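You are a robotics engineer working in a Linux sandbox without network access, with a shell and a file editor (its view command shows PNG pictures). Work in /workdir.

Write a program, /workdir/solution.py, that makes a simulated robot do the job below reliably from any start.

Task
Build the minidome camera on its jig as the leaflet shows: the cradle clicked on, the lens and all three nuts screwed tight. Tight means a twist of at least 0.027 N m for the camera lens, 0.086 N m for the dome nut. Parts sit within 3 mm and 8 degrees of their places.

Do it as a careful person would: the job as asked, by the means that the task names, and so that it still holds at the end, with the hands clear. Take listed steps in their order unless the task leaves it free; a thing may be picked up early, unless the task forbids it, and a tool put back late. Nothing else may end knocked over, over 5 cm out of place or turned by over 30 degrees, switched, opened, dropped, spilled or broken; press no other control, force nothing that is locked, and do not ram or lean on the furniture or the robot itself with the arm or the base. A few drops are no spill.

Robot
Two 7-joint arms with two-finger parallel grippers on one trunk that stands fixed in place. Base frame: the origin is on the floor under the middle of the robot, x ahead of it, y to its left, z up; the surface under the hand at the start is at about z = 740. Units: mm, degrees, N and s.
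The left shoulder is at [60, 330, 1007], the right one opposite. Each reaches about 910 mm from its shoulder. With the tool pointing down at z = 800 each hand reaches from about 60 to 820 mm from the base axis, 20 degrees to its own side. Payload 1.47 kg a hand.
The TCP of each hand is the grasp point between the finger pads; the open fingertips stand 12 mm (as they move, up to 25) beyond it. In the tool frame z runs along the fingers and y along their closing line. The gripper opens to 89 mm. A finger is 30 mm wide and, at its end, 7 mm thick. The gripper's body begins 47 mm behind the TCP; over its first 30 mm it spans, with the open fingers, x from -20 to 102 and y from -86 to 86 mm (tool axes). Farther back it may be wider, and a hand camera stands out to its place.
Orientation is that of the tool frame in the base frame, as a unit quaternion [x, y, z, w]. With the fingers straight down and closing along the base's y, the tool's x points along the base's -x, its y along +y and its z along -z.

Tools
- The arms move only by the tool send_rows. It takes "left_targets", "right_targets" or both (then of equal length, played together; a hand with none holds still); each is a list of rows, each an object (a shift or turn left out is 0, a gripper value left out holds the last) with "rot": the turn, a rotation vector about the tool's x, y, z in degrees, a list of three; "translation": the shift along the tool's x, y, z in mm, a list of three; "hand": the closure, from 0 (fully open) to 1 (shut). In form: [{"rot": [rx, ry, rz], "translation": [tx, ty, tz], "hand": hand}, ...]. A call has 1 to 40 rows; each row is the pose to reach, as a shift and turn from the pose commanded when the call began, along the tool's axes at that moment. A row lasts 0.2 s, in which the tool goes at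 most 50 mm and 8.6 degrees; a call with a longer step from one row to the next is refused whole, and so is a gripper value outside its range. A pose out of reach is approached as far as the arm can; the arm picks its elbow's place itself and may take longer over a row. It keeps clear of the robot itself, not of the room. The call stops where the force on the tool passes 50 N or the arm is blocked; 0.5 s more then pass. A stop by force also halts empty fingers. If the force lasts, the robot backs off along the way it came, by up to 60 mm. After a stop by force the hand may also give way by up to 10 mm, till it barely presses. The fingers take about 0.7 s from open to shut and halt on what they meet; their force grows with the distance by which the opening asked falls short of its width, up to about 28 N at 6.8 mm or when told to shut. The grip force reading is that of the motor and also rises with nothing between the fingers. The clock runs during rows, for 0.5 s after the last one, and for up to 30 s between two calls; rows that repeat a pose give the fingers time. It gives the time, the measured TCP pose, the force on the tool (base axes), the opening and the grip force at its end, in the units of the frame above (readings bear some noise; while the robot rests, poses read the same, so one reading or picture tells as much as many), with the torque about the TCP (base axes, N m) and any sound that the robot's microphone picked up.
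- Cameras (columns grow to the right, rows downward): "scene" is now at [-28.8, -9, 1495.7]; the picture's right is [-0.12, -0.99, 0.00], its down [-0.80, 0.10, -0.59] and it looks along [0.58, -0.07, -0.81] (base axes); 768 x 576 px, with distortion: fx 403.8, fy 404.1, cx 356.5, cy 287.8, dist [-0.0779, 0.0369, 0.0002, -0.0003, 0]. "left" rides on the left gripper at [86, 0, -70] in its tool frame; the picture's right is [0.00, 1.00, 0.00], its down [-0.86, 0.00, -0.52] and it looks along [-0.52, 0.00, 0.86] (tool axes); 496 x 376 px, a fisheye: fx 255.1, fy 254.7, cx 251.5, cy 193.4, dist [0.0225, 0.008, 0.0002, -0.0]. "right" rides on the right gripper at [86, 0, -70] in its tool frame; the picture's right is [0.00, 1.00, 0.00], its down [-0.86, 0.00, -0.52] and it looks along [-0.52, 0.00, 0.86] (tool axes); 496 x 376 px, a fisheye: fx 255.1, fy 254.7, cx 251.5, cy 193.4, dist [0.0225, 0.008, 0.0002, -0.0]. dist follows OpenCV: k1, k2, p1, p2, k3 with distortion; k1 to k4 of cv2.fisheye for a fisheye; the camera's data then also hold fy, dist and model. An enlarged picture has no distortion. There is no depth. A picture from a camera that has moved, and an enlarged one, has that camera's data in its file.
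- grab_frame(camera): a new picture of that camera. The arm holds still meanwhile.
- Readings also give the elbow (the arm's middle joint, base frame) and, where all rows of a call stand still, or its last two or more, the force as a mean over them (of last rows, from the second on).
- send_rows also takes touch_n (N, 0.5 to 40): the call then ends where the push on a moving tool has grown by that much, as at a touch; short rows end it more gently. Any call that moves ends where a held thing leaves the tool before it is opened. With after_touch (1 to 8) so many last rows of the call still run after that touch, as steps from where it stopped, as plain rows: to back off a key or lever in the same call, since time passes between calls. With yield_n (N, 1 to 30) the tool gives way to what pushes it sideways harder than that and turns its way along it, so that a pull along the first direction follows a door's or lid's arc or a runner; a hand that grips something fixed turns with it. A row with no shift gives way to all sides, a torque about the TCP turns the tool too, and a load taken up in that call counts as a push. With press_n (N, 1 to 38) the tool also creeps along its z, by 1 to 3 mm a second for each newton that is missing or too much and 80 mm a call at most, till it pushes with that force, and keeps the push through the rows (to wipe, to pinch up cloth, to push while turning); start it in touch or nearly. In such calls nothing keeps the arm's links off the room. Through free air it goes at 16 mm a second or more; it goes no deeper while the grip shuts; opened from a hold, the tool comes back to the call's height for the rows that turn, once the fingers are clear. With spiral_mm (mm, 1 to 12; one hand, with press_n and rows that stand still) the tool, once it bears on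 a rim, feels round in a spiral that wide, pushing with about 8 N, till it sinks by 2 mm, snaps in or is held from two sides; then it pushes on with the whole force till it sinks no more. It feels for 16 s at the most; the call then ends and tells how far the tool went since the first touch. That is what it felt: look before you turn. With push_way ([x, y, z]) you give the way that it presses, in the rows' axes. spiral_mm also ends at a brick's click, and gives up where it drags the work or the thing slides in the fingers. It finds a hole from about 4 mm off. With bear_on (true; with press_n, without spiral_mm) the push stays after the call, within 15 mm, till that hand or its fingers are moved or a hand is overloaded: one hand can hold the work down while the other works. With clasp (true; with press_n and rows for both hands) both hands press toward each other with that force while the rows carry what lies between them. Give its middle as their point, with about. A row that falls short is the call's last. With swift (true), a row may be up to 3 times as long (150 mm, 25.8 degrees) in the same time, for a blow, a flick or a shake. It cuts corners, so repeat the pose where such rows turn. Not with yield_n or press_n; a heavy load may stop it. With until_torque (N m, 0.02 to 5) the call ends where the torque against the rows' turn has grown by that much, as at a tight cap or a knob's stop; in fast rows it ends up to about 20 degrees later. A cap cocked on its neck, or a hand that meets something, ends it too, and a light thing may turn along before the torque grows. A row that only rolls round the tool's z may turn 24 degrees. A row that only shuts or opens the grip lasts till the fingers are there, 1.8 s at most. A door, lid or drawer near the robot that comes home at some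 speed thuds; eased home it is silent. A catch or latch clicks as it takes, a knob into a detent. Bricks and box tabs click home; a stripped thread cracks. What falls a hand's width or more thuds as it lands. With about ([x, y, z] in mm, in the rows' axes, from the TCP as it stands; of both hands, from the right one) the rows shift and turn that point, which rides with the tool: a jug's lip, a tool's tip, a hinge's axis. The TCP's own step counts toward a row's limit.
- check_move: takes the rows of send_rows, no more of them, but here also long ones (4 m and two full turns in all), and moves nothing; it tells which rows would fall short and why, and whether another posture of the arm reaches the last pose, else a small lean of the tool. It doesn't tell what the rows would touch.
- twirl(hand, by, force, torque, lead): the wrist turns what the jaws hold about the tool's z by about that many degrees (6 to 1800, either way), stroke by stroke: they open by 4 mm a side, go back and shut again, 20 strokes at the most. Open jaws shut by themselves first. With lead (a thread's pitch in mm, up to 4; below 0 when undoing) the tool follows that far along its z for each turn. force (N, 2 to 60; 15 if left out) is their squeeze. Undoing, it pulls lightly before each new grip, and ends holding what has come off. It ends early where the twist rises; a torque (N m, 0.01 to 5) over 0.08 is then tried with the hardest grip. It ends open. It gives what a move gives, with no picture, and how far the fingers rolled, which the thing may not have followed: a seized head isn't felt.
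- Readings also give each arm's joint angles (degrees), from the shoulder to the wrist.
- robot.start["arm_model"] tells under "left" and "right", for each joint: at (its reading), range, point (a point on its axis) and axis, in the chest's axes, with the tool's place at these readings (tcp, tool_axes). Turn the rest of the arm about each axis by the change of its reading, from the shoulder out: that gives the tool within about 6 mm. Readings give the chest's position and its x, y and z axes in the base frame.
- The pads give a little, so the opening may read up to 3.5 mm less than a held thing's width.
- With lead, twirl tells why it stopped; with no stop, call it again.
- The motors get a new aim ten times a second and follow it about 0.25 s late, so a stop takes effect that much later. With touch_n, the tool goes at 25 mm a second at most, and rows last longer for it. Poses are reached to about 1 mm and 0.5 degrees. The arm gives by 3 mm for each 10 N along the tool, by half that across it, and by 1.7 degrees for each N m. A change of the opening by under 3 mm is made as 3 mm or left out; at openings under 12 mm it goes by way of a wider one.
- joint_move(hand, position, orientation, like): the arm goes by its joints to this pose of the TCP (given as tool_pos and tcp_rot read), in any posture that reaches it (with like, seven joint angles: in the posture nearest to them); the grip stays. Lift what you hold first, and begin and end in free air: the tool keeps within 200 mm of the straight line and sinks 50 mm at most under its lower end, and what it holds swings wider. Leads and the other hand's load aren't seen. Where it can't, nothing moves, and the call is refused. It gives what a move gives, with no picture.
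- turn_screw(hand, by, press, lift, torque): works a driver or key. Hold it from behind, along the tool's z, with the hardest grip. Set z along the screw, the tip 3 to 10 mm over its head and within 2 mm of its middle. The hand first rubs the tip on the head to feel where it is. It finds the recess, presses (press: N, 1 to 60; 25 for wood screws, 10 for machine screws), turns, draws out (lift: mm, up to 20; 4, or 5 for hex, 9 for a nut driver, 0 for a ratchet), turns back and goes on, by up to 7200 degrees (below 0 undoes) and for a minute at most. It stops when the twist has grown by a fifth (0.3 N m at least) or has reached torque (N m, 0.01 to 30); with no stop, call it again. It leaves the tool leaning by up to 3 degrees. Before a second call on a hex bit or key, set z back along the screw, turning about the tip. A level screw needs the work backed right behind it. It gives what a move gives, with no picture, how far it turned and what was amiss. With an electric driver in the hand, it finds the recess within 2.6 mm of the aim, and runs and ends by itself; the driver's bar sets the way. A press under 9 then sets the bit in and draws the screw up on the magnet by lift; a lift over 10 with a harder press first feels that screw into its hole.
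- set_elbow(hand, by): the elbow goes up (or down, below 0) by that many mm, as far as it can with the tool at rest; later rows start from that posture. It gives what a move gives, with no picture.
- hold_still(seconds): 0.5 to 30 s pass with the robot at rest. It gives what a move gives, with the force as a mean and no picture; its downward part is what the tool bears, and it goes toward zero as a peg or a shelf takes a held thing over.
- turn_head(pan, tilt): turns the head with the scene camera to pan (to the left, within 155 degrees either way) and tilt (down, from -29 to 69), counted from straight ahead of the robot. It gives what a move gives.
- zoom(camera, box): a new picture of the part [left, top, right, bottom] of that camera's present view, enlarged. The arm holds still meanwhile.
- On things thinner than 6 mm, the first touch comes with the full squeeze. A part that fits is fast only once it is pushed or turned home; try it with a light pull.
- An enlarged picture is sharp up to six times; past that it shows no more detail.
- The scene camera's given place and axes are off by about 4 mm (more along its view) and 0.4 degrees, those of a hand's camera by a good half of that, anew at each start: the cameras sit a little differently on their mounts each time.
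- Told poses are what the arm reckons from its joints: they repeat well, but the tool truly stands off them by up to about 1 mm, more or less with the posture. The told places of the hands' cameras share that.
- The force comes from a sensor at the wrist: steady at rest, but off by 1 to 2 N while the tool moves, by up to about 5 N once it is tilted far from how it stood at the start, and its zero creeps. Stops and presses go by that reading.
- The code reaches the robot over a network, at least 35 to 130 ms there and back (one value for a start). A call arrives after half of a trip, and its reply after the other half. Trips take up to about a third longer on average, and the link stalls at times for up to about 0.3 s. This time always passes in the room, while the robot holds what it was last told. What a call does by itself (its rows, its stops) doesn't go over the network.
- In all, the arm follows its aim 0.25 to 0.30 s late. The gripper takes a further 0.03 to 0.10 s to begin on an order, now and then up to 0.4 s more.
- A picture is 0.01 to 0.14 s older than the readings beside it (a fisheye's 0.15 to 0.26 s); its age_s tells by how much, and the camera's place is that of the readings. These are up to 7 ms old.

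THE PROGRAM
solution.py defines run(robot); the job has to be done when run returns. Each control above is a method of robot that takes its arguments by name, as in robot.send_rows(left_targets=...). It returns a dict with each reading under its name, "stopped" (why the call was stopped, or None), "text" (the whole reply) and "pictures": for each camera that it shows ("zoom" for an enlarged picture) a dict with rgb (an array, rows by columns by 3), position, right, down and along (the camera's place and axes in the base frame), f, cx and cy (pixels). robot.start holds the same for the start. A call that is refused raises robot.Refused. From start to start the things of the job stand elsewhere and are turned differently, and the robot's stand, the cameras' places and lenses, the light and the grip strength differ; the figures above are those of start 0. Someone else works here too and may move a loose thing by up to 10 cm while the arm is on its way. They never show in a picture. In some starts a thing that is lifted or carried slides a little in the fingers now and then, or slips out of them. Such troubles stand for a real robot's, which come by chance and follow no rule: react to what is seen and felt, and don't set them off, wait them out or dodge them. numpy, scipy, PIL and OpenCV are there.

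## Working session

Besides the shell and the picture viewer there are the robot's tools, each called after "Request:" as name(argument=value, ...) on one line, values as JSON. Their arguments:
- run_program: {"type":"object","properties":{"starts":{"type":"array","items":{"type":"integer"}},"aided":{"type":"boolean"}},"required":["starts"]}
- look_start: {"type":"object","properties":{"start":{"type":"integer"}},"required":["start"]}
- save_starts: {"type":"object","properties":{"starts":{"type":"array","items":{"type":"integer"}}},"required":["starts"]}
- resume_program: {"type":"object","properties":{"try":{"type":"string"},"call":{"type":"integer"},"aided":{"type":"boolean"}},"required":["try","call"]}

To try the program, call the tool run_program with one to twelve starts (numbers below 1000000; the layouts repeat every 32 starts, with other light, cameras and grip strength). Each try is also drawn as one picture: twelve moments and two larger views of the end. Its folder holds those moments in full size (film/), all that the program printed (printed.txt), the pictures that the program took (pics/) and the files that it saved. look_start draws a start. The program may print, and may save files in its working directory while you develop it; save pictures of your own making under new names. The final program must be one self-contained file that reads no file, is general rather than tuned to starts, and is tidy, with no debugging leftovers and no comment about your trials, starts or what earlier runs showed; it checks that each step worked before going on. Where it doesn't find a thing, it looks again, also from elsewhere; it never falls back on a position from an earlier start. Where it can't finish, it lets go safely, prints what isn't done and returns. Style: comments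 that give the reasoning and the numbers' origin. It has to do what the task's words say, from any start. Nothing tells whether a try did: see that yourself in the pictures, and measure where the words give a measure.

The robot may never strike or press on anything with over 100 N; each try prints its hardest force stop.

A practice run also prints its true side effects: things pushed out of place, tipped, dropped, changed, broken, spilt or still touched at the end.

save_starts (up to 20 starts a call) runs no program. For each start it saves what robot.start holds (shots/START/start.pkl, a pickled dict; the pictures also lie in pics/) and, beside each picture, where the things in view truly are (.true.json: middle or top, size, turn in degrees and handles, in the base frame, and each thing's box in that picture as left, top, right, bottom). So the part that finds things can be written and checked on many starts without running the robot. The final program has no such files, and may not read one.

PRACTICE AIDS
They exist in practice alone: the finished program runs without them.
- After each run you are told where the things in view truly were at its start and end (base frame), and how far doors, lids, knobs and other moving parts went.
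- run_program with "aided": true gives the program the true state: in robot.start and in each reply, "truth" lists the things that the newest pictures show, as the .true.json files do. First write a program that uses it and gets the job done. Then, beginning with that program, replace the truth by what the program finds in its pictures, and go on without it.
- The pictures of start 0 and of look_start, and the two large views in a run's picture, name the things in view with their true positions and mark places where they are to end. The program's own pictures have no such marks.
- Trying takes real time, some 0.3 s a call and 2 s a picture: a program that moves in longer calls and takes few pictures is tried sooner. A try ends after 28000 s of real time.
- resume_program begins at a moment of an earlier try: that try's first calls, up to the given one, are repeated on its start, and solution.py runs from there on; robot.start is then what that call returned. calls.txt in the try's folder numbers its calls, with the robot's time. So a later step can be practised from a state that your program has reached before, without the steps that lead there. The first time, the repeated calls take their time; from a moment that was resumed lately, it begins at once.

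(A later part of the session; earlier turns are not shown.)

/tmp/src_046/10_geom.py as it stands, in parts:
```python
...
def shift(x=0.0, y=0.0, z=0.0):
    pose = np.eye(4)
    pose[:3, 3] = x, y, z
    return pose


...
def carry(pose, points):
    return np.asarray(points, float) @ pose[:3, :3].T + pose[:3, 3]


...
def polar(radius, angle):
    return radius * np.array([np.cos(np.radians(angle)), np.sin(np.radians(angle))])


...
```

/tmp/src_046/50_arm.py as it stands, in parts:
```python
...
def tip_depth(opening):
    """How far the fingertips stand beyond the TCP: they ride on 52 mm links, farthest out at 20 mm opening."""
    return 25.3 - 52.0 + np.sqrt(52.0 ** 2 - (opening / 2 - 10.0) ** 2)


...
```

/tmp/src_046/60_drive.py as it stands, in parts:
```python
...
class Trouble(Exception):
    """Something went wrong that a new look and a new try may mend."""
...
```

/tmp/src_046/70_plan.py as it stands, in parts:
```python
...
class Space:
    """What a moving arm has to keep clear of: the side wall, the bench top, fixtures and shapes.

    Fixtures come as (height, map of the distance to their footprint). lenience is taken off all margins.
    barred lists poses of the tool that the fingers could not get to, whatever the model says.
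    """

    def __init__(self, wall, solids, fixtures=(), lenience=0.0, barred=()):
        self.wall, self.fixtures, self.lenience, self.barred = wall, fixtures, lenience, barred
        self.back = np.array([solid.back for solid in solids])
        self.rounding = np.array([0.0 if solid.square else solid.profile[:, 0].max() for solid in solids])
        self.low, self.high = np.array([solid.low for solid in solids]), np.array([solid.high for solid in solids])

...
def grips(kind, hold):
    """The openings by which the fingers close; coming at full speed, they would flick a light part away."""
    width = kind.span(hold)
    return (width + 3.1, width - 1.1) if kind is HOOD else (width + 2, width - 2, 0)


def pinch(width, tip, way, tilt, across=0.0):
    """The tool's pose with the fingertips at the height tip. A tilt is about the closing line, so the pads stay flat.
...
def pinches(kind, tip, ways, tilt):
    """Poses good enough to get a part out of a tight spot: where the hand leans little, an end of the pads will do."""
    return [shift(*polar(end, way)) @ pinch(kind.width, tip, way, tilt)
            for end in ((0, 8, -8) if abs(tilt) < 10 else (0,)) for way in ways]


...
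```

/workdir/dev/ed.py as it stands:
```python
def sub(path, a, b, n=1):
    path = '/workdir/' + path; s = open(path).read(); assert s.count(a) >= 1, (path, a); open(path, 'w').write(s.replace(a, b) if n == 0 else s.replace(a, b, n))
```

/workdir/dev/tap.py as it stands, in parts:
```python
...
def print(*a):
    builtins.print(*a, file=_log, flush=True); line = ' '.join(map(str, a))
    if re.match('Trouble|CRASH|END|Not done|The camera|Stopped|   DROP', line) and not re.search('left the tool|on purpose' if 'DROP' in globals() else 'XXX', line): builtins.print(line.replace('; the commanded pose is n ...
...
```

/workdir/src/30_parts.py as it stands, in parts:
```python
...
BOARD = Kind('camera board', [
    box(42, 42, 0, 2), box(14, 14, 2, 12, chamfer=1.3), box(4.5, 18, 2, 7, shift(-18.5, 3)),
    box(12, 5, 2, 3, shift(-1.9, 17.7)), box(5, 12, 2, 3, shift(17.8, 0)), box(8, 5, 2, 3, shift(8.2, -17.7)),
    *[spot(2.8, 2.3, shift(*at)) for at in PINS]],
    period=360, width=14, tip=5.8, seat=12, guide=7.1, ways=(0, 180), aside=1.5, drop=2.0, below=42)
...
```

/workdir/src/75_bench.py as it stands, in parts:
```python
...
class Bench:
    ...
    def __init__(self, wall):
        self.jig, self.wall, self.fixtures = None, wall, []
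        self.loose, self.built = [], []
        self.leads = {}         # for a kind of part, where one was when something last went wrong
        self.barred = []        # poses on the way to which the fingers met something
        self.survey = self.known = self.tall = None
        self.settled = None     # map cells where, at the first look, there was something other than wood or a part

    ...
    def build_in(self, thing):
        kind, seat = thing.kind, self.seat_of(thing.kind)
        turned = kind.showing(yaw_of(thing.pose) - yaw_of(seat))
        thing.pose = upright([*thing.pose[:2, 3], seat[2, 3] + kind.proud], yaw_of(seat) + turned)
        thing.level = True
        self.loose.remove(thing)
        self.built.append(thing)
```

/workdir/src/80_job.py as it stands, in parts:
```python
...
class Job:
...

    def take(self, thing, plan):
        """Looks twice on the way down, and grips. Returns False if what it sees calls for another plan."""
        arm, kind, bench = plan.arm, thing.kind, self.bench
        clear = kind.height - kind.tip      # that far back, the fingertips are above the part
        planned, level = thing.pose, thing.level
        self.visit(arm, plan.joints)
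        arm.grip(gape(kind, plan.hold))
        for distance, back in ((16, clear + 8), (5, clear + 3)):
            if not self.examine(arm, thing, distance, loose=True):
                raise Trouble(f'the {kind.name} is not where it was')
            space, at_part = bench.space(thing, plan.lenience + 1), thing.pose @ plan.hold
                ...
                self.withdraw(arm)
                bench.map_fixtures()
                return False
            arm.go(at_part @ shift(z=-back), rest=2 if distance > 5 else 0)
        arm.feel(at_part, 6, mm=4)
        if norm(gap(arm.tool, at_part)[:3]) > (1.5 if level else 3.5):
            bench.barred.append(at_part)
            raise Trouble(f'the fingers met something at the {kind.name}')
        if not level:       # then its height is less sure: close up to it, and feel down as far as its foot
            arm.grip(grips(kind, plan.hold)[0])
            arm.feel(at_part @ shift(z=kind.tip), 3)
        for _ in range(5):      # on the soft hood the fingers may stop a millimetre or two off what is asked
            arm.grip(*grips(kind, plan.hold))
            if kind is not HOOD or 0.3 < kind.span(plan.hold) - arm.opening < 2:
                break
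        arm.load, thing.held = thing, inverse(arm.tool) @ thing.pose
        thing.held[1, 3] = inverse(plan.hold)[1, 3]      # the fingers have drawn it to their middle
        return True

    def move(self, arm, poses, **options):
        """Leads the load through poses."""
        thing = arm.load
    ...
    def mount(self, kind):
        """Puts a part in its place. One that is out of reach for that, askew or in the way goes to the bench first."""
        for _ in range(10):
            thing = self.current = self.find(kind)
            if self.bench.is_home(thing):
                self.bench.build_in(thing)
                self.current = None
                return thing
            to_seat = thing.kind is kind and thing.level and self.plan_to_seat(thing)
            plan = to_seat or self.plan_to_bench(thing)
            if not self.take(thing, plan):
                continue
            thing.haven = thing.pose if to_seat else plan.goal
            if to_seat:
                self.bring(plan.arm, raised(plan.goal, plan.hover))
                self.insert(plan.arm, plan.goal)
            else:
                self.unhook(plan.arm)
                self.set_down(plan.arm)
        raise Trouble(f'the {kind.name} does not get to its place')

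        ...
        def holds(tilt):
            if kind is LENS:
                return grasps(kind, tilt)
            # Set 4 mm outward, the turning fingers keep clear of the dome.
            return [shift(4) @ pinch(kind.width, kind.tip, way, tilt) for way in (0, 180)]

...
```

```bash
cd /workdir; awk '/== mount board/{f=1} /== mount cradle/{f=0} f' runs/048_start40/log.txt | cut -c1-220 | head -90
```

```text
== mount board after call 68 t 118 real 184
   plan right tilt 8 0.1s yaw 156 -> -144 goal [580.  20. 740.] [17. 59. -1. 44. -4. 71. 42.] 
   69   121s l joint_move  dq 1 -> [349.8, 329.6, 1179.7] F[-0.2, -0.2, 0.1] Tz0.000 w21.6/0 
   70   124s r joint_move  dq 1 -> [766.0, -137.1, 873.0] F[-0.1, 0.2, -0.1] Tz-0.020 w88.8/0 
   71   125s r 1 rows hand 0.68  -> [766.0, -137.4, 873.0] F[-0.5, 0.1, 0.2] Tz-0.030 w27.6/0 
      see 72 board loose ok [ 785.8  -144.17  740.  ] moved [-0.25  1.24  0.   -0.14] | L 0.84 z+0.6 F 0.83 z+0.5 l0.6 | 0.5s
   73   128s r 4 rows  -> [776.8, -140.6, 788.2] F[-0.4, 0.2, 0.3] Tz-0.020 w27.6/0 
      see 74 board loose ok [ 785.53 -143.95  740.  ] moved [-0.27  0.22  0.    0.32] | L 0.75 z-0.5 F 0.74 z-0.3 l0.5 | 0.5s
   75   129s r 1 rows  -> [778.3, -140.7, 783.7] F[-0.5, 0.0, 0.6] Tz-0.020 w27.6/0 
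   76   130s r 4 rows {'touch_n': 6} -> [778.9, -141.0, 773.9] F[-0.2, 0.4, 0.5] Tz-0.020 w27.6/0 
   77   132s r 3 rows hand 1.00  -> [779.4, -140.8, 775.8] F[-0.7, 0.1, 3.0] Tz-0.030 w12.3/23 
   78   133s r 13 rows  -> [772.6, -136.5, 802.2] F[-0.7, 0.0, 0.4] Tz-0.010 w0.0/22 stopped in row 3 (right hand): the held thing left the tool; the commanded pose is now the measured one
Trouble: stopped in row 3 (right hand): the held thing left the tool; the commanded pose is now the measured one
   79   134s r 1 rows hand 0.93  -> [772.7, -136.4, 802.3] F[-0.4, 0.2, 0.3] Tz-0.020 w6.0/0 
   80   136s r 2 rows  -> [772.6, -136.8, 861.6] F[-0.5, 0.4, 0.8] Tz-0.020 w6.0/0 
   81   139s r joint_move  dq 1 -> [350.2, -305.3, 1180.1] F[0.0, 0.0, 0.4] Tz-0.010 w6.0/0 
   82   140s r turn_head {'pan': -8.0, 'tilt': 50} -> [350.2, -305.3, 1180.1] F[-0.1, 0.1, 0.5] Tz-0.010 w6.0/0 
   stock cover(474,-93) board?(785,-151) ir(613,-429) nut(692,-348) nut(769,-255) nut(746,-294) cradle(597,119) block(773,171) hood(672,-505) lens(669,40)  wall -578
   92   150s r joint_move  dq 2 -> [735.6, -149.9, 873.8] F[-0.1, 0.0, 0.9] Tz-0.010 w6.0/0 
   93   151s r 1 rows hand 0.00  -> [735.4, -150.3, 874.0] F[-0.3, 0.1, 0.7] Tz-0.030 w88.5/0 
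      blots 94 [[777.0, -143.0, 758.0]]
      see 95 board loose ok [ 785.88 -150.98  740.  ] moved [  9.28  -8.08 -12.     0.81] | L 0.82 z-12.7 F 0.82 z-13.0 l0.3 | 0.5s
   plan right tilt 8 0.1s yaw 159 -> 159 goal [580.  20. 740.] [17. 58. -1. 47. -4. 69. 38.] 
   96   156s r joint_move  dq 1 -> [766.1, -143.6, 873.4] F[0.6, 0.3, 0.5] Tz-0.020 w88.5/0 
   97   157s r 1 rows hand 0.68  -> [766.1, -143.8, 873.1] F[0.1, 0.2, 0.5] Tz-0.020 w28.5/0 
      see 98 board loose ok [ 785.02 -150.12  740.  ] moved [-0.86  0.86  0.   -0.89] | L 0.72 z-2.1 F 0.81 z-1.8 l2.7 | 0.5s
   99   159s r 4 rows  -> [776.8, -146.9, 788.2] F[0.0, -0.1, 0.7] Tz-0.020 w28.5/0 
      see 100 board loose ok [ 784.75 -149.85  740.  ] moved [-0.27  0.27  0.    1.09] | L 0.79 z-0.4 F 0.79 z-0.3 l0.4 | 0.5s
  101   161s r 1 rows  -> [776.8, -146.9, 783.8] F[-0.3, 0.0, 0.8] Tz-0.020 w28.5/0 
  102   162s r 4 rows {'touch_n': 6} -> [778.2, -147.3, 774.3] F[-0.5, 0.5, 0.3] Tz-0.020 w28.5/0 
  103   164s r 3 rows hand 1.00  -> [778.5, -147.4, 775.9] F[-0.7, -0.1, 3.1] Tz-0.030 w0.0/23 
Trouble: the fingers, at 0.0 mm, do not hold the camera board
  104   165s r 1 rows hand 0.93  -> [778.1, -146.5, 776.3] F[0.0, 0.9, 4.0] Tz-0.020 w6.3/0 
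  105   167s r 3 rows  -> [778.2, -147.2, 864.7] F[-0.1, 0.5, 1.3] Tz-0.030 w6.3/0 
  106   170s r joint_move  dq 1 -> [349.7, -305.1, 1179.3] F[-0.2, -0.1, 0.2] Tz-0.010 w6.3/0 
  107   171s r turn_head {'pan': -8.0, 'tilt': 50} -> [350.4, -305.0, 1179.5] F[-0.2, 0.0, 0.1] Tz-0.010 w6.3/0 
   stock cover(474,-93) board?(785,-149) ir(613,-429) nut(769,-255) nut(692,-348) nut(746,-294) cradle(597,119) block(773,171) hood(672,-505) lens(669,40)  wall -577
  117   182s r joint_move  dq 2 -> [741.8, -160.5, 862.2] F[-0.3, 0.5, 1.0] Tz-0.040 w6.3/0 
  118   184s r 1 rows hand 0.00  -> [741.6, -160.3, 862.1] F[-0.3, 0.1, 0.8] Tz-0.030 w88.8/0 
      blots 119 [[785.0, -152.0, 746.0]]
      see 120 board loose ok [ 785.06 -147.6   740.  ] moved [ 0.25  3.97 -0.   -1.18] | L 0.91 z-1.1 F 0.91 z-0.2 l0.8 | 0.5s
   plan right tilt 8 0.1s yaw 158 -> -142 goal [580.  20. 740.] [17. 58. -1. 46. -4. 70. 39.] 
  121   187s r joint_move  dq 1 -> [765.0, -139.5, 873.3] F[-0.3, 0.4, 0.5] Tz-0.020 w88.8/0 
  122   188s r 1 rows hand 0.68  -> [764.8, -139.9, 873.2] F[-0.3, 0.2, 0.4] Tz-0.020 w27.6/0 
      see 123 board loose ok [ 784.91 -147.63  740.  ] moved [-0.15 -0.04  0.   -0.47] | L 0.72 z-0.3 F 0.71 z+2.2 l0.2 S 0.48 z-2.2 l2.7 S 0.43 z+2.2 l0.2 S 0.56 z-0.1 l168.7 S 0.46 z-1.0 l1.5 S 0.60 z+2.8 l176.5 | 56.5
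  124   220s r 4 rows  -> [775.9, -144.4, 787.9] F[-0.1, 0.2, 0.7] Tz-0.010 w27.6/0 
      see 125 board loose ok [ 784.93 -147.88  740.  ] moved [ 0.02 -0.25  0.    0.71] | L 0.80 z-0.6 F 0.78 z-0.5 l0.5 | 0.5s
  126   221s r 1 rows  -> [777.0, -144.3, 783.4] F[-0.1, 0.2, 0.4] Tz-0.010 w27.6/0 
  127   223s r 4 rows {'touch_n': 6} -> [778.1, -145.3, 774.1] F[0.0, -0.1, 0.3] Tz-0.010 w27.6/0 
  128   225s r 3 rows hand 1.00  -> [779.1, -145.1, 776.0] F[0.0, 0.2, 3.2] Tz-0.020 w0.0/23 
Trouble: the fingers, at 0.0 mm, do not hold the camera board
  129   226s r 1 rows hand 0.93  -> [778.5, -144.5, 776.4] F[0.3, 0.1, 3.3] Tz-0.010 w6.0/0 
  130   227s r 3 rows  -> [777.9, -144.7, 864.5] F[-0.1, 0.3, 0.5] Tz-0.020 w6.0/0 
  131   231s r joint_move  dq 1 -> [349.3, -304.9, 1180.2] F[-0.2, 0.1, 0.5] Tz-0.020 w6.0/0 
  132   232s r turn_head {'pan': -8.0, 'tilt': 50} -> [349.8, -304.8, 1179.8] F[0.0, 0.0, 0.4] Tz-0.010 w6.0/0 
   stock cover(474,-93) board?(786,-148) ir(613,-429) nut(769,-255) nut(692,-348) nut(747,-294) cradle(597,119) block(773,171) hood(672,-505) lens(669,40)  wall -578
  142   241s r joint_move  dq 1 -> [741.9, -158.6, 862.2] F[-0.5, -0.2, 0.4] Tz-0.010 w6.0/0 
  143   243s r 1 rows hand 0.00  -> [742.4, -158.5, 862.0] F[-0.6, -0.3, 0.7] Tz-0.010 w88.8/0 
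      see 145 board loose ok [ 785.31 -146.99  740.  ] moved [ 0.24  0.54  0.   -0.96] | L 0.80 z+0.9 F 0.80 z+1.0 l0.3 | 0.5s
   plan right tilt 8 0.1s yaw 158 -> 158 goal [580.  20. 740.] [17. 58. -1. 45. -4. 70. 40.] 
  146   246s r joint_move  dq 1 -> [765.5, -139.0, 873.4] F[0.0, 0.2, 0.6] Tz-0.020 w88.8/0 
  147   247s r 1 rows hand 0.68  -> [765.6, -139.2, 873.1] F[0.0, 0.2, 0.6] Tz-0.010 w27.6/0 
      see 148 board loose ok [ 785.29 -146.32  740.  ] moved [-0.02  0.67  0.    0.03] | L 0.79 z+0.7 F 0.81 z+0.4 l0.7 | 0.5s
  149   249s r 4 rows  -> [776.9, -143.0, 788.8] F[0.0, 0.2, 0.0] Tz-0.020 w27.6/0 
      see 150 board loose MISSING [ 785.29 -146.32  740.  ] moved [0. 0. 0. 0.] | L 0.10 z-1.8 F 0.11 z+0.0 l2.2 S 0.12 z+11.7 l3.6 S 0.11 z+18.3 l9.5 S 0.21 z+19.0 l91.0 S 0.16 z+24.9 l60.6 S 0.22 z+8.6 l165.1 | 51.1s
Trouble: the camera board is not where it was
  151   280s r 1 rows hand 0.62  -> [776.8, -143.0, 788.6] F[-0.1, 0.2, 0.2] Tz-0.020 w33.6/0 
  152   281s r 2 rows  -> [776.4, -142.9, 867.7] F[0.1, 0.3, 0.1] Tz-0.030 w33.6/0 
  153   284s r joint_move  dq 1 -> [349.7, -305.0, 1179.4] F[0.1, 0.4, -0.3] Tz-0.010 w33.6/0 
  154   286s r turn_head {'pan': -8.0, 'tilt': 50} -> [349.6, -305.0, 1179.9] F[0.1, 0.4, 0.2] Tz-0.010 w33.6/0 
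   stock cover(474,-93) board(788,-71) ir(613,-429) nut(769,-255) nut(692,-348) nut(747,-294) cradle(597,119) block(773,171) hood(672,-505) lens(669,40)  wall -577
   plan right tilt 24 0.1s yaw -112 -> -112 goal [580.  20. 740.] [  9.  54.   5.  58.  19.  55. -65.] 
  164   295s r joint_move  dq 1 -> [773.9, -104.9, 865.2] F[-0.2, -0.8, 0.5] Tz0.000 w33.6/0 
  165   296s r 1 rows hand 0.68  -> [773.9, -105.2, 865.4] F[-0.4, -0.6, 0.6] Tz-0.010 w27.6/0 
      see 166 board loose ok [788.04 -70.07 740.  ] moved [ 0.41  0.64  0.   -0.2 ] | L 0.72 z+1.1 F 0.73 z+1.2 l0.4 | 0.5s
  167   298s r 4 rows  -> [787.2, -72.5, 787.6] F[-0.3, -0.6, 0.7] Tz-0.010 w27.6/0 
      see 168 board loose ok [788.35 -69.97 740.  ] moved [0.3  0.1  0.   0.25] | L 0.81 z+0.4 F 0.77 z-0.1 l1.3 | 0.5s
  169   300s r 1 rows  -> [788.1, -70.1, 783.6] F[-0.4, -0.3, 0.8] Tz-0.020 w27.6/0 
  170   301s r 4 rows {'touch_n': 6} -> [789.5, -66.9, 773.5] F[-0.4, -0.5, 0.1] Tz-0.010 w27.6/0 
  171   303s r 3 rows hand 1.00  -> [789.6, -67.1, 774.1] F[-0.4, -0.6, 0.1] Tz-0.010 w14.1/28 
  172   306s r 12 rows  -> [581.1, 22.9, 784.4] F[-0.2, -0.8, 0.3] Tz0.010 w14.1/28 
  173   309s r 10 rows {'touch_n': 4.0} -> [581.8, 23.3, 774.0] F[0.1, -0.7, 1.2] Tz0.030 w14.1/28 stopped in row 10 (right hand): TOUCH
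  174   310s r 3 rows {'touch_n': 4.0} -> [582.2, 23.3, 774.0] F[-0.3, -0.8, 1.5] Tz0.000 w14.1/28 stopped in row 3 (right hand): TOUCH
      lowered to -0.1
  175   311s r 1 rows hand 0.68  -> [582.1, 23.3, 773.9] F[-0.1, -0.8, 0.6] Tz0.020 w27.9/0 
  176   312s r 4 rows  -> [582.2, 23.1, 794.8] F[-0.4, -0.3, 0.4] Tz-0.020 w27.9/0 
  177   314s r 2 rows  -> [581.8, 22.9, 864.8] F[-0.4, -0.5, 0.7] Tz0.000 w27.9/0 
   plan right tilt 0 0.2s yaw -112 -> 180 goal [ 648.06 -137.72  764.  ] [ 34.  36.  -0.  83.   0.  61. -34.] 
  178   315s r joint_move  dq 1 -> [580.8, 21.0, 870.6] F[0.3, 0.4, 0.0] Tz-0.020 w27.9/0 
  179   316s r 1 rows hand 0.68  -> [580.7, 21.4, 871.1] F[0.1, 0.1, 0.4] Tz-0.020 w27.9/0 
```

```bash
cd /workdir && for s in 15 13; do grep -B7 -A14 "^Trouble" runs/048_start$s/log.txt | cut -c1-220; echo; done
```

```text
      see 39 base loose ok [407.56 -15.66 740.  ] moved [-2.41 -2.9   0.    0.07] | L 0.87 z+0.7 F 0.88 z+0.6 l0.5 | 1.2s
   40    72s r 4 rows  -> [410.9, -13.3, 793.8] F[-0.3, -0.2, -0.1] Tz0.000 w88.8/0 
      see 41 base loose ok [407.28 -15.19 740.  ] moved [-0.28  0.47  0.   -0.  ] | L 0.84 z+0.7 F 0.84 z+0.6 l0.4 | 1.3s
   42    74s r 1 rows  -> [411.1, -12.1, 788.6] F[-0.2, -0.3, 0.2] Tz0.000 w88.8/0 
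   43    76s r 8 rows {'touch_n': 6} -> [411.2, -12.4, 760.3] F[-0.4, -0.2, 0.2] Tz0.000 w88.8/0 
   44    78s r 3 rows hand 1.00  -> [411.3, -12.3, 760.6] F[0.0, 0.0, 0.0] Tz-0.010 w84.0/27 
   45    80s r 12 rows  -> [580.0, -30.2, 801.2] F[0.0, 0.1, 0.2] Tz0.000 w3.5/3 stopped in row 7 (right hand): the held thing left the tool; the commanded pose is now the measured one
Trouble: stopped in row 7 (right hand): the held thing left the tool; the commanded pose is now the measured one
   46    81s r 1 rows hand 0.89  -> [579.7, -30.0, 800.8] F[-0.4, 0.0, 0.1] Tz0.010 w10.0/0 
   47    82s r 2 rows  -> [579.1, -31.1, 860.8] F[-0.4, -0.3, -0.3] Tz-0.010 w10.0/0 
   48    85s r joint_move  dq 1 -> [349.3, -305.4, 1179.8] F[-0.5, -0.5, -0.1] Tz0.000 w10.0/0 
   49    86s r turn_head {'pan': -8.0, 'tilt': 50} -> [350.0, -305.1, 1180.0] F[-0.4, -0.3, 0.2] Tz0.000 w10.0/0 
   stock base(481,-21) cover(701,-210) ring(750,150) board(628,176) ir(385,-156) nut(474,-204) nut(799,33) nut(550,-256) cradle(501,141) block(394,185) hood(713,-337) lens(610,-303)  wall -483
   plan right tilt 0 0.1s yaw -158 -> 180 goal [649.74 -38.81 752.  ] [ 36.  18.  -0. 113.  -0.  50.  14.] 
   59   100s r joint_move  dq 2 -> [484.5, -19.2, 860.6] F[-0.8, 0.0, 0.2] Tz0.010 w10.0/0 
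   60   102s r 1 rows hand 0.00  -> [485.0, -19.1, 860.5] F[-0.3, -0.4, 0.0] Tz0.000 w88.8/0 
      see 61 base loose ok [478.84 -23.52 740.  ] moved [-2.33 -2.27  0.    0.12] | L 0.87 z+0.4 F 0.86 z+0.2 l0.5 | 1.2s
   62   105s r 4 rows  -> [482.7, -21.7, 793.7] F[-0.3, -0.2, 0.0] Tz0.010 w88.8/0 
      see 63 base loose ok [478.59 -23.06 740.  ] moved [-0.25  0.46  0.   -0.03] | L 0.85 z+0.7 F 0.85 z+0.6 l0.4 | 1.1s
   64   107s r 1 rows  -> [482.7, -21.3, 788.1] F[-0.3, -0.3, 0.3] Tz0.010 w88.8/0 
   65   109s r 8 rows {'touch_n': 6} -> [482.6, -21.1, 760.9] F[-0.3, -0.3, 0.1] Tz0.010 w88.8/0 
   66   110s r 3 rows hand 1.00  -> [482.6, -21.2, 761.2] F[0.0, -0.3, 0.2] Tz-0.010 w84.0/27 

      see 303 nut loose ok [ 769.29 -545.65  740.  ] moved [-1.48  4.57  0.    0.  ] | L 0.83 z+0.3 F 0.84 z+0.8 l0.7 | 0.2s
  304   493s r 4 rows  -> [766.6, -542.0, 788.7] F[-0.1, 0.0, 0.3] Tz-0.020 w31.4/0 
      see 305 nut loose ok [ 771.21 -548.78  740.  ] moved [ 1.92 -3.13  0.    0.  ] | L 0.82 z+1.6 F 0.92 z+1.7 l0.4 | 0.2s
  306   494s r 1 rows  -> [769.8, -546.6, 784.1] F[-0.2, 0.0, 0.2] Tz-0.020 w31.4/0 
  307   496s r 4 rows {'touch_n': 6} -> [771.8, -550.2, 774.6] F[-0.2, -0.2, 0.1] Tz-0.010 w31.4/0 
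  308   498s r 3 rows hand 1.00  -> [771.8, -550.1, 774.6] F[0.0, 0.0, 0.3] Tz-0.030 w16.6/26 
  309   500s r 19 rows  -> [771.8, -550.0, 879.2] F[-0.2, 0.0, -0.1] Tz-0.010 w0.0/22 stopped in row 6 (right hand): the held thing left the tool; the commanded pose is now the measured one
Trouble: stopped in row 6 (right hand): the held thing left the tool; the commanded pose is now the measured one
  310   501s r 1 rows hand 0.93  -> [771.9, -550.0, 879.5] F[-0.1, 0.0, 0.1] Tz-0.020 w6.1/0 
  311   503s r joint_move  dq 1 -> [350.1, -304.5, 1179.5] F[0.1, 0.1, 0.4] Tz-0.020 w6.1/0 
  312   504s r turn_head {'pan': -8.0, 'tilt': 50} -> [350.0, -304.6, 1179.6] F[-0.1, 0.1, -0.1] Tz-0.020 w6.1/0 
   stock nut?(770,-548) nut(584,-261) nut(718,-282)  wall -584
  322   511s r joint_move  dq 1 -> [691.8, -524.6, 852.1] F[1.2, 0.8, 0.2] Tz-0.130 w6.1/0 
  323   513s r 1 rows hand 0.00  -> [691.4, -524.7, 851.6] F[0.6, 0.6, -0.1] Tz-0.110 w89.0/0 
      blots 324 [[763.0, -536.0, 759.0]]
      see 325 nut loose ok [ 769.05 -543.36  740.  ] moved [  6.28  -7.39 -12.     0.  ] | L 0.48 z-2.9 F 0.50 z-3.0 l1.4 S 0.92 z-11.7 l0.6 | 1.1s
   plan right tilt 24 0.1s yaw -60 -> -120 goal [ 640. -300.  740.] [  -7.   43.   -5.   77.  -21.   46. -117.] 
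  326   521s r joint_move  dq 1 -> [750.1, -509.6, 866.0] F[0.1, -0.1, 0.1] Tz-0.040 w89.0/0 
  327   522s r 1 rows hand 0.65  -> [749.9, -509.8, 866.0] F[-0.1, 0.1, 0.0] Tz-0.030 w30.7/0 
      see 328 nut loose ok [ 768.82 -543.91  740.  ] moved [-0.23 -0.55  0.    0.  ] | L 0.84 z+0.1 F 0.85 z+0.6 l0.7 | 0.2s
  329   524s r 4 rows  -> [766.4, -540.2, 788.6] F[0.1, -0.1, 0.2] Tz-0.030 w30.7/0 
      see 330 nut loose ok [ 770.02 -545.6   740.  ] moved [ 1.2  -1.69  0.    0.  ] | L 0.77 z+1.2 F 0.85 z+1.4 l0.4 | 0.2s
```

```bash
cd /workdir && cat > /tmp/e5.py <<'EOF'
exec(open('dev/ed.py').read())
sub('src/70_plan.py', '''    """Poses good enough to get a part out of a tight spot: where the hand leans little, an end of the pads will do."""
    return [shift(*polar(end, way)) @ pinch(kind.width, tip, way, tilt)
            for end in ((0, 8, -8) if abs(tilt) < 10 else (0,)) for way in ways]
''', '''    """Poses good enough to get a part out of a tight spot: where the hand leans little, its pads' low end will do."""
    ends = [0] + [end for end in (8, -8) if abs(tilt) < 10 and end * tilt <= 0]
    return [shift(*polar(end, way)) @ pinch(kind.width, tip, way, tilt) for end in ends for way in ways]
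''')
sub('src/80_job.py', '''    def take(self, thing, plan):
        """Looks twice on the way down, and grips. Returns False if what it sees calls for another plan."""
''', '''    def take(self, thing, plan, deep):
        """Looks twice on the way down, and grips. Returns False if what it sees calls for another plan.

        A part that only goes to another spot may be askew or hard to get at, so that is taken as deep as can be felt.
        """
''')
sub('src/80_job.py', '''        if not level:       # then its height is less sure: close up to it, and feel down as far as its foot
''', '''        if deep:
''')
sub('src/80_job.py', '''      # the fingers have drawn it to their middle
''', '''      # the fingers have drawn it to their middle
        if not arm.holds():
            bench.barred.append(at_part)
            raise Trouble(f'the fingers, at {arm.opening:.1f} mm, have missed the {kind.name}')
''')
sub('src/80_job.py', '''self.take(thing, plan):''', '''self.take(thing, plan, deep=not to_seat):''')
sub('src/75_bench.py', '''# poses on the way to which the fingers met something''', '''# poses at which the fingers met something, or missed a part''')
sub('src/70_plan.py', '''    barred lists poses of the tool that the fingers could not get to, whatever the model says.''', '''    barred lists poses of the tool that have proved to be no good, whatever the model says.''')
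EOF
python3 /tmp/e5.py; awk 'length > 120 {print FILENAME": "FNR": "length}' src/*; grep -n "\.take(" dev/*.py /tmp/tail*.py | cut -c1-170; cat > /tmp/t_end.py <<'EOF'
__file__='/workdir/dev/lib.py'
exec(open('/workdir/dev/lib.py').read())
for tilt in (0,8,-8):
    for h in pinches(BOARD,7.5,(0,),tilt):
        # height of the pad's lower edge over the part's middle
        a,b=carry(h,[[-11.7,0,tip_depth(14)],[11.7,0,tip_depth(14)]])
        s=(0-a[0])/(b[0]-a[0]); print(tilt,'share along edge %.2f'%s,'height %.1f'%(a[2]+s*(b[2]-a[2])))
EOF
python3 /tmp/t_end.py; cat dev/tail_near.py
```

```text
dev/old_tail.py:63:        job.take(thing, plan); job.bring(thing, plan); goal = plan.goal
dev/tail_flip.py:15:        if job.take(thing, plan):
dev/tail_flip.py:25:        if self.take(thing, plan): thing.haven = plan.goal; self.unhook(plan.arm); self.set_down(plan.arm)
dev/tail_topple.py:17:        if job.take(thing, plan):
dev/tail_topple.py:35:            if self.take(thing, plan): thing.haven = plan.goal; self.set_down(plan.arm); self.peer(thing)
/tmp/tail.py:63:        job.take(thing, plan); job.bring(thing, plan); goal = plan.goal
/tmp/tail_topple.py:17:        if job.take(thing, plan):
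/tmp/tail_topple.py:35:            if self.take(thing, plan): thing.haven = plan.goal; self.set_down(plan.arm); self.peer(thing)
0 share along edge 0.50 height 7.5
0 share along edge 0.84 height 7.5
0 share along edge 0.16 height 7.5
8 share along edge 0.31 height 8.6
8 share along edge -0.03 height 7.4
-8 share along edge 0.69 height 8.6
-8 share along edge 1.03 height 7.4
KEEP = True
NOSCREW = True
# practice only: lets the load go near the work, as a slip would
import random
DROP, _dropped, SEED, DROPPED, STEP_LIMIT = 0.8, {}, 1, ORDER[1:], 560
_bring = Job.bring
def bring(self, arm, end):
    thing = arm.load; n = _dropped.get(thing.kind.name, 0)
    if not _dropped: random.seed(int(TAP[0].start['right_tool_pos'][0] * 10) + SEED); _dropped['x'] = 1
    if n < (3 if thing.kind is NUT else 1) and thing.kind in DROPPED and norm(end[:2, 3] - self.bench.jig[:2, 3]) < 70:
        _dropped[thing.kind.name] = n + 1
        if random.random() < DROP:
            way = carrying(self.bench.space(thing), thing, inverse(thing.held), end)
            fine = [p for a, b in zip(way, way[1:]) for p in between(a, b, mm=8)]
            at = random.choice([p for p in fine if norm(p[:2, 3] - self.bench.jig[:2, 3]) < 72 and norm(p[:2, 3] - end[:2, 3]) > 3] or fine[-1:])
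            k = int(np.argmin([norm(gap(p, at)[:3]) for p in way]))
            poses = [p @ inverse(thing.held) for p in [*way[:k + 1], at]]
            print('   DROP', thing.kind.name, 'at', (at[:3, 3] - self.bench.jig[:3, 3]).round())
            try: arm.play([(p, None) for p in poses] + [(poses[-1], min(thing.kind.width + 5, FULLY_OPEN))] * 4 + [(poses[-1], 0)])
            finally: thing.pose = arm.tool @ thing.held
            raise Trouble('dropped on purpose')
    return _bring(self, arm, end)
Job.bring = bring
_persist2 = Job.persist
def persist(self, step, *details):
    global LIMIT
    LIMIT = time.time() - T0 + STEP_LIMIT
    return _persist2(self, step, *details)
Job.persist = persist
```

```bash
cd /workdir && cat > /tmp/e6.py <<'EOF'
exec(open('dev/ed.py').read())
sub('src/75_bench.py', '''        self.built.append(thing)
''', '''        self.built.append(thing)
        self.barred.clear()
''')
EOF
python3 /tmp/e6.py; sed -i 's/\.take(thing, plan)/.take(thing, plan, True)/' dev/tail_flip.py dev/tail_topple.py; python3 dev/build.py dev/tap.py dev/tail_fast.py
```

```text
2337 lines
```

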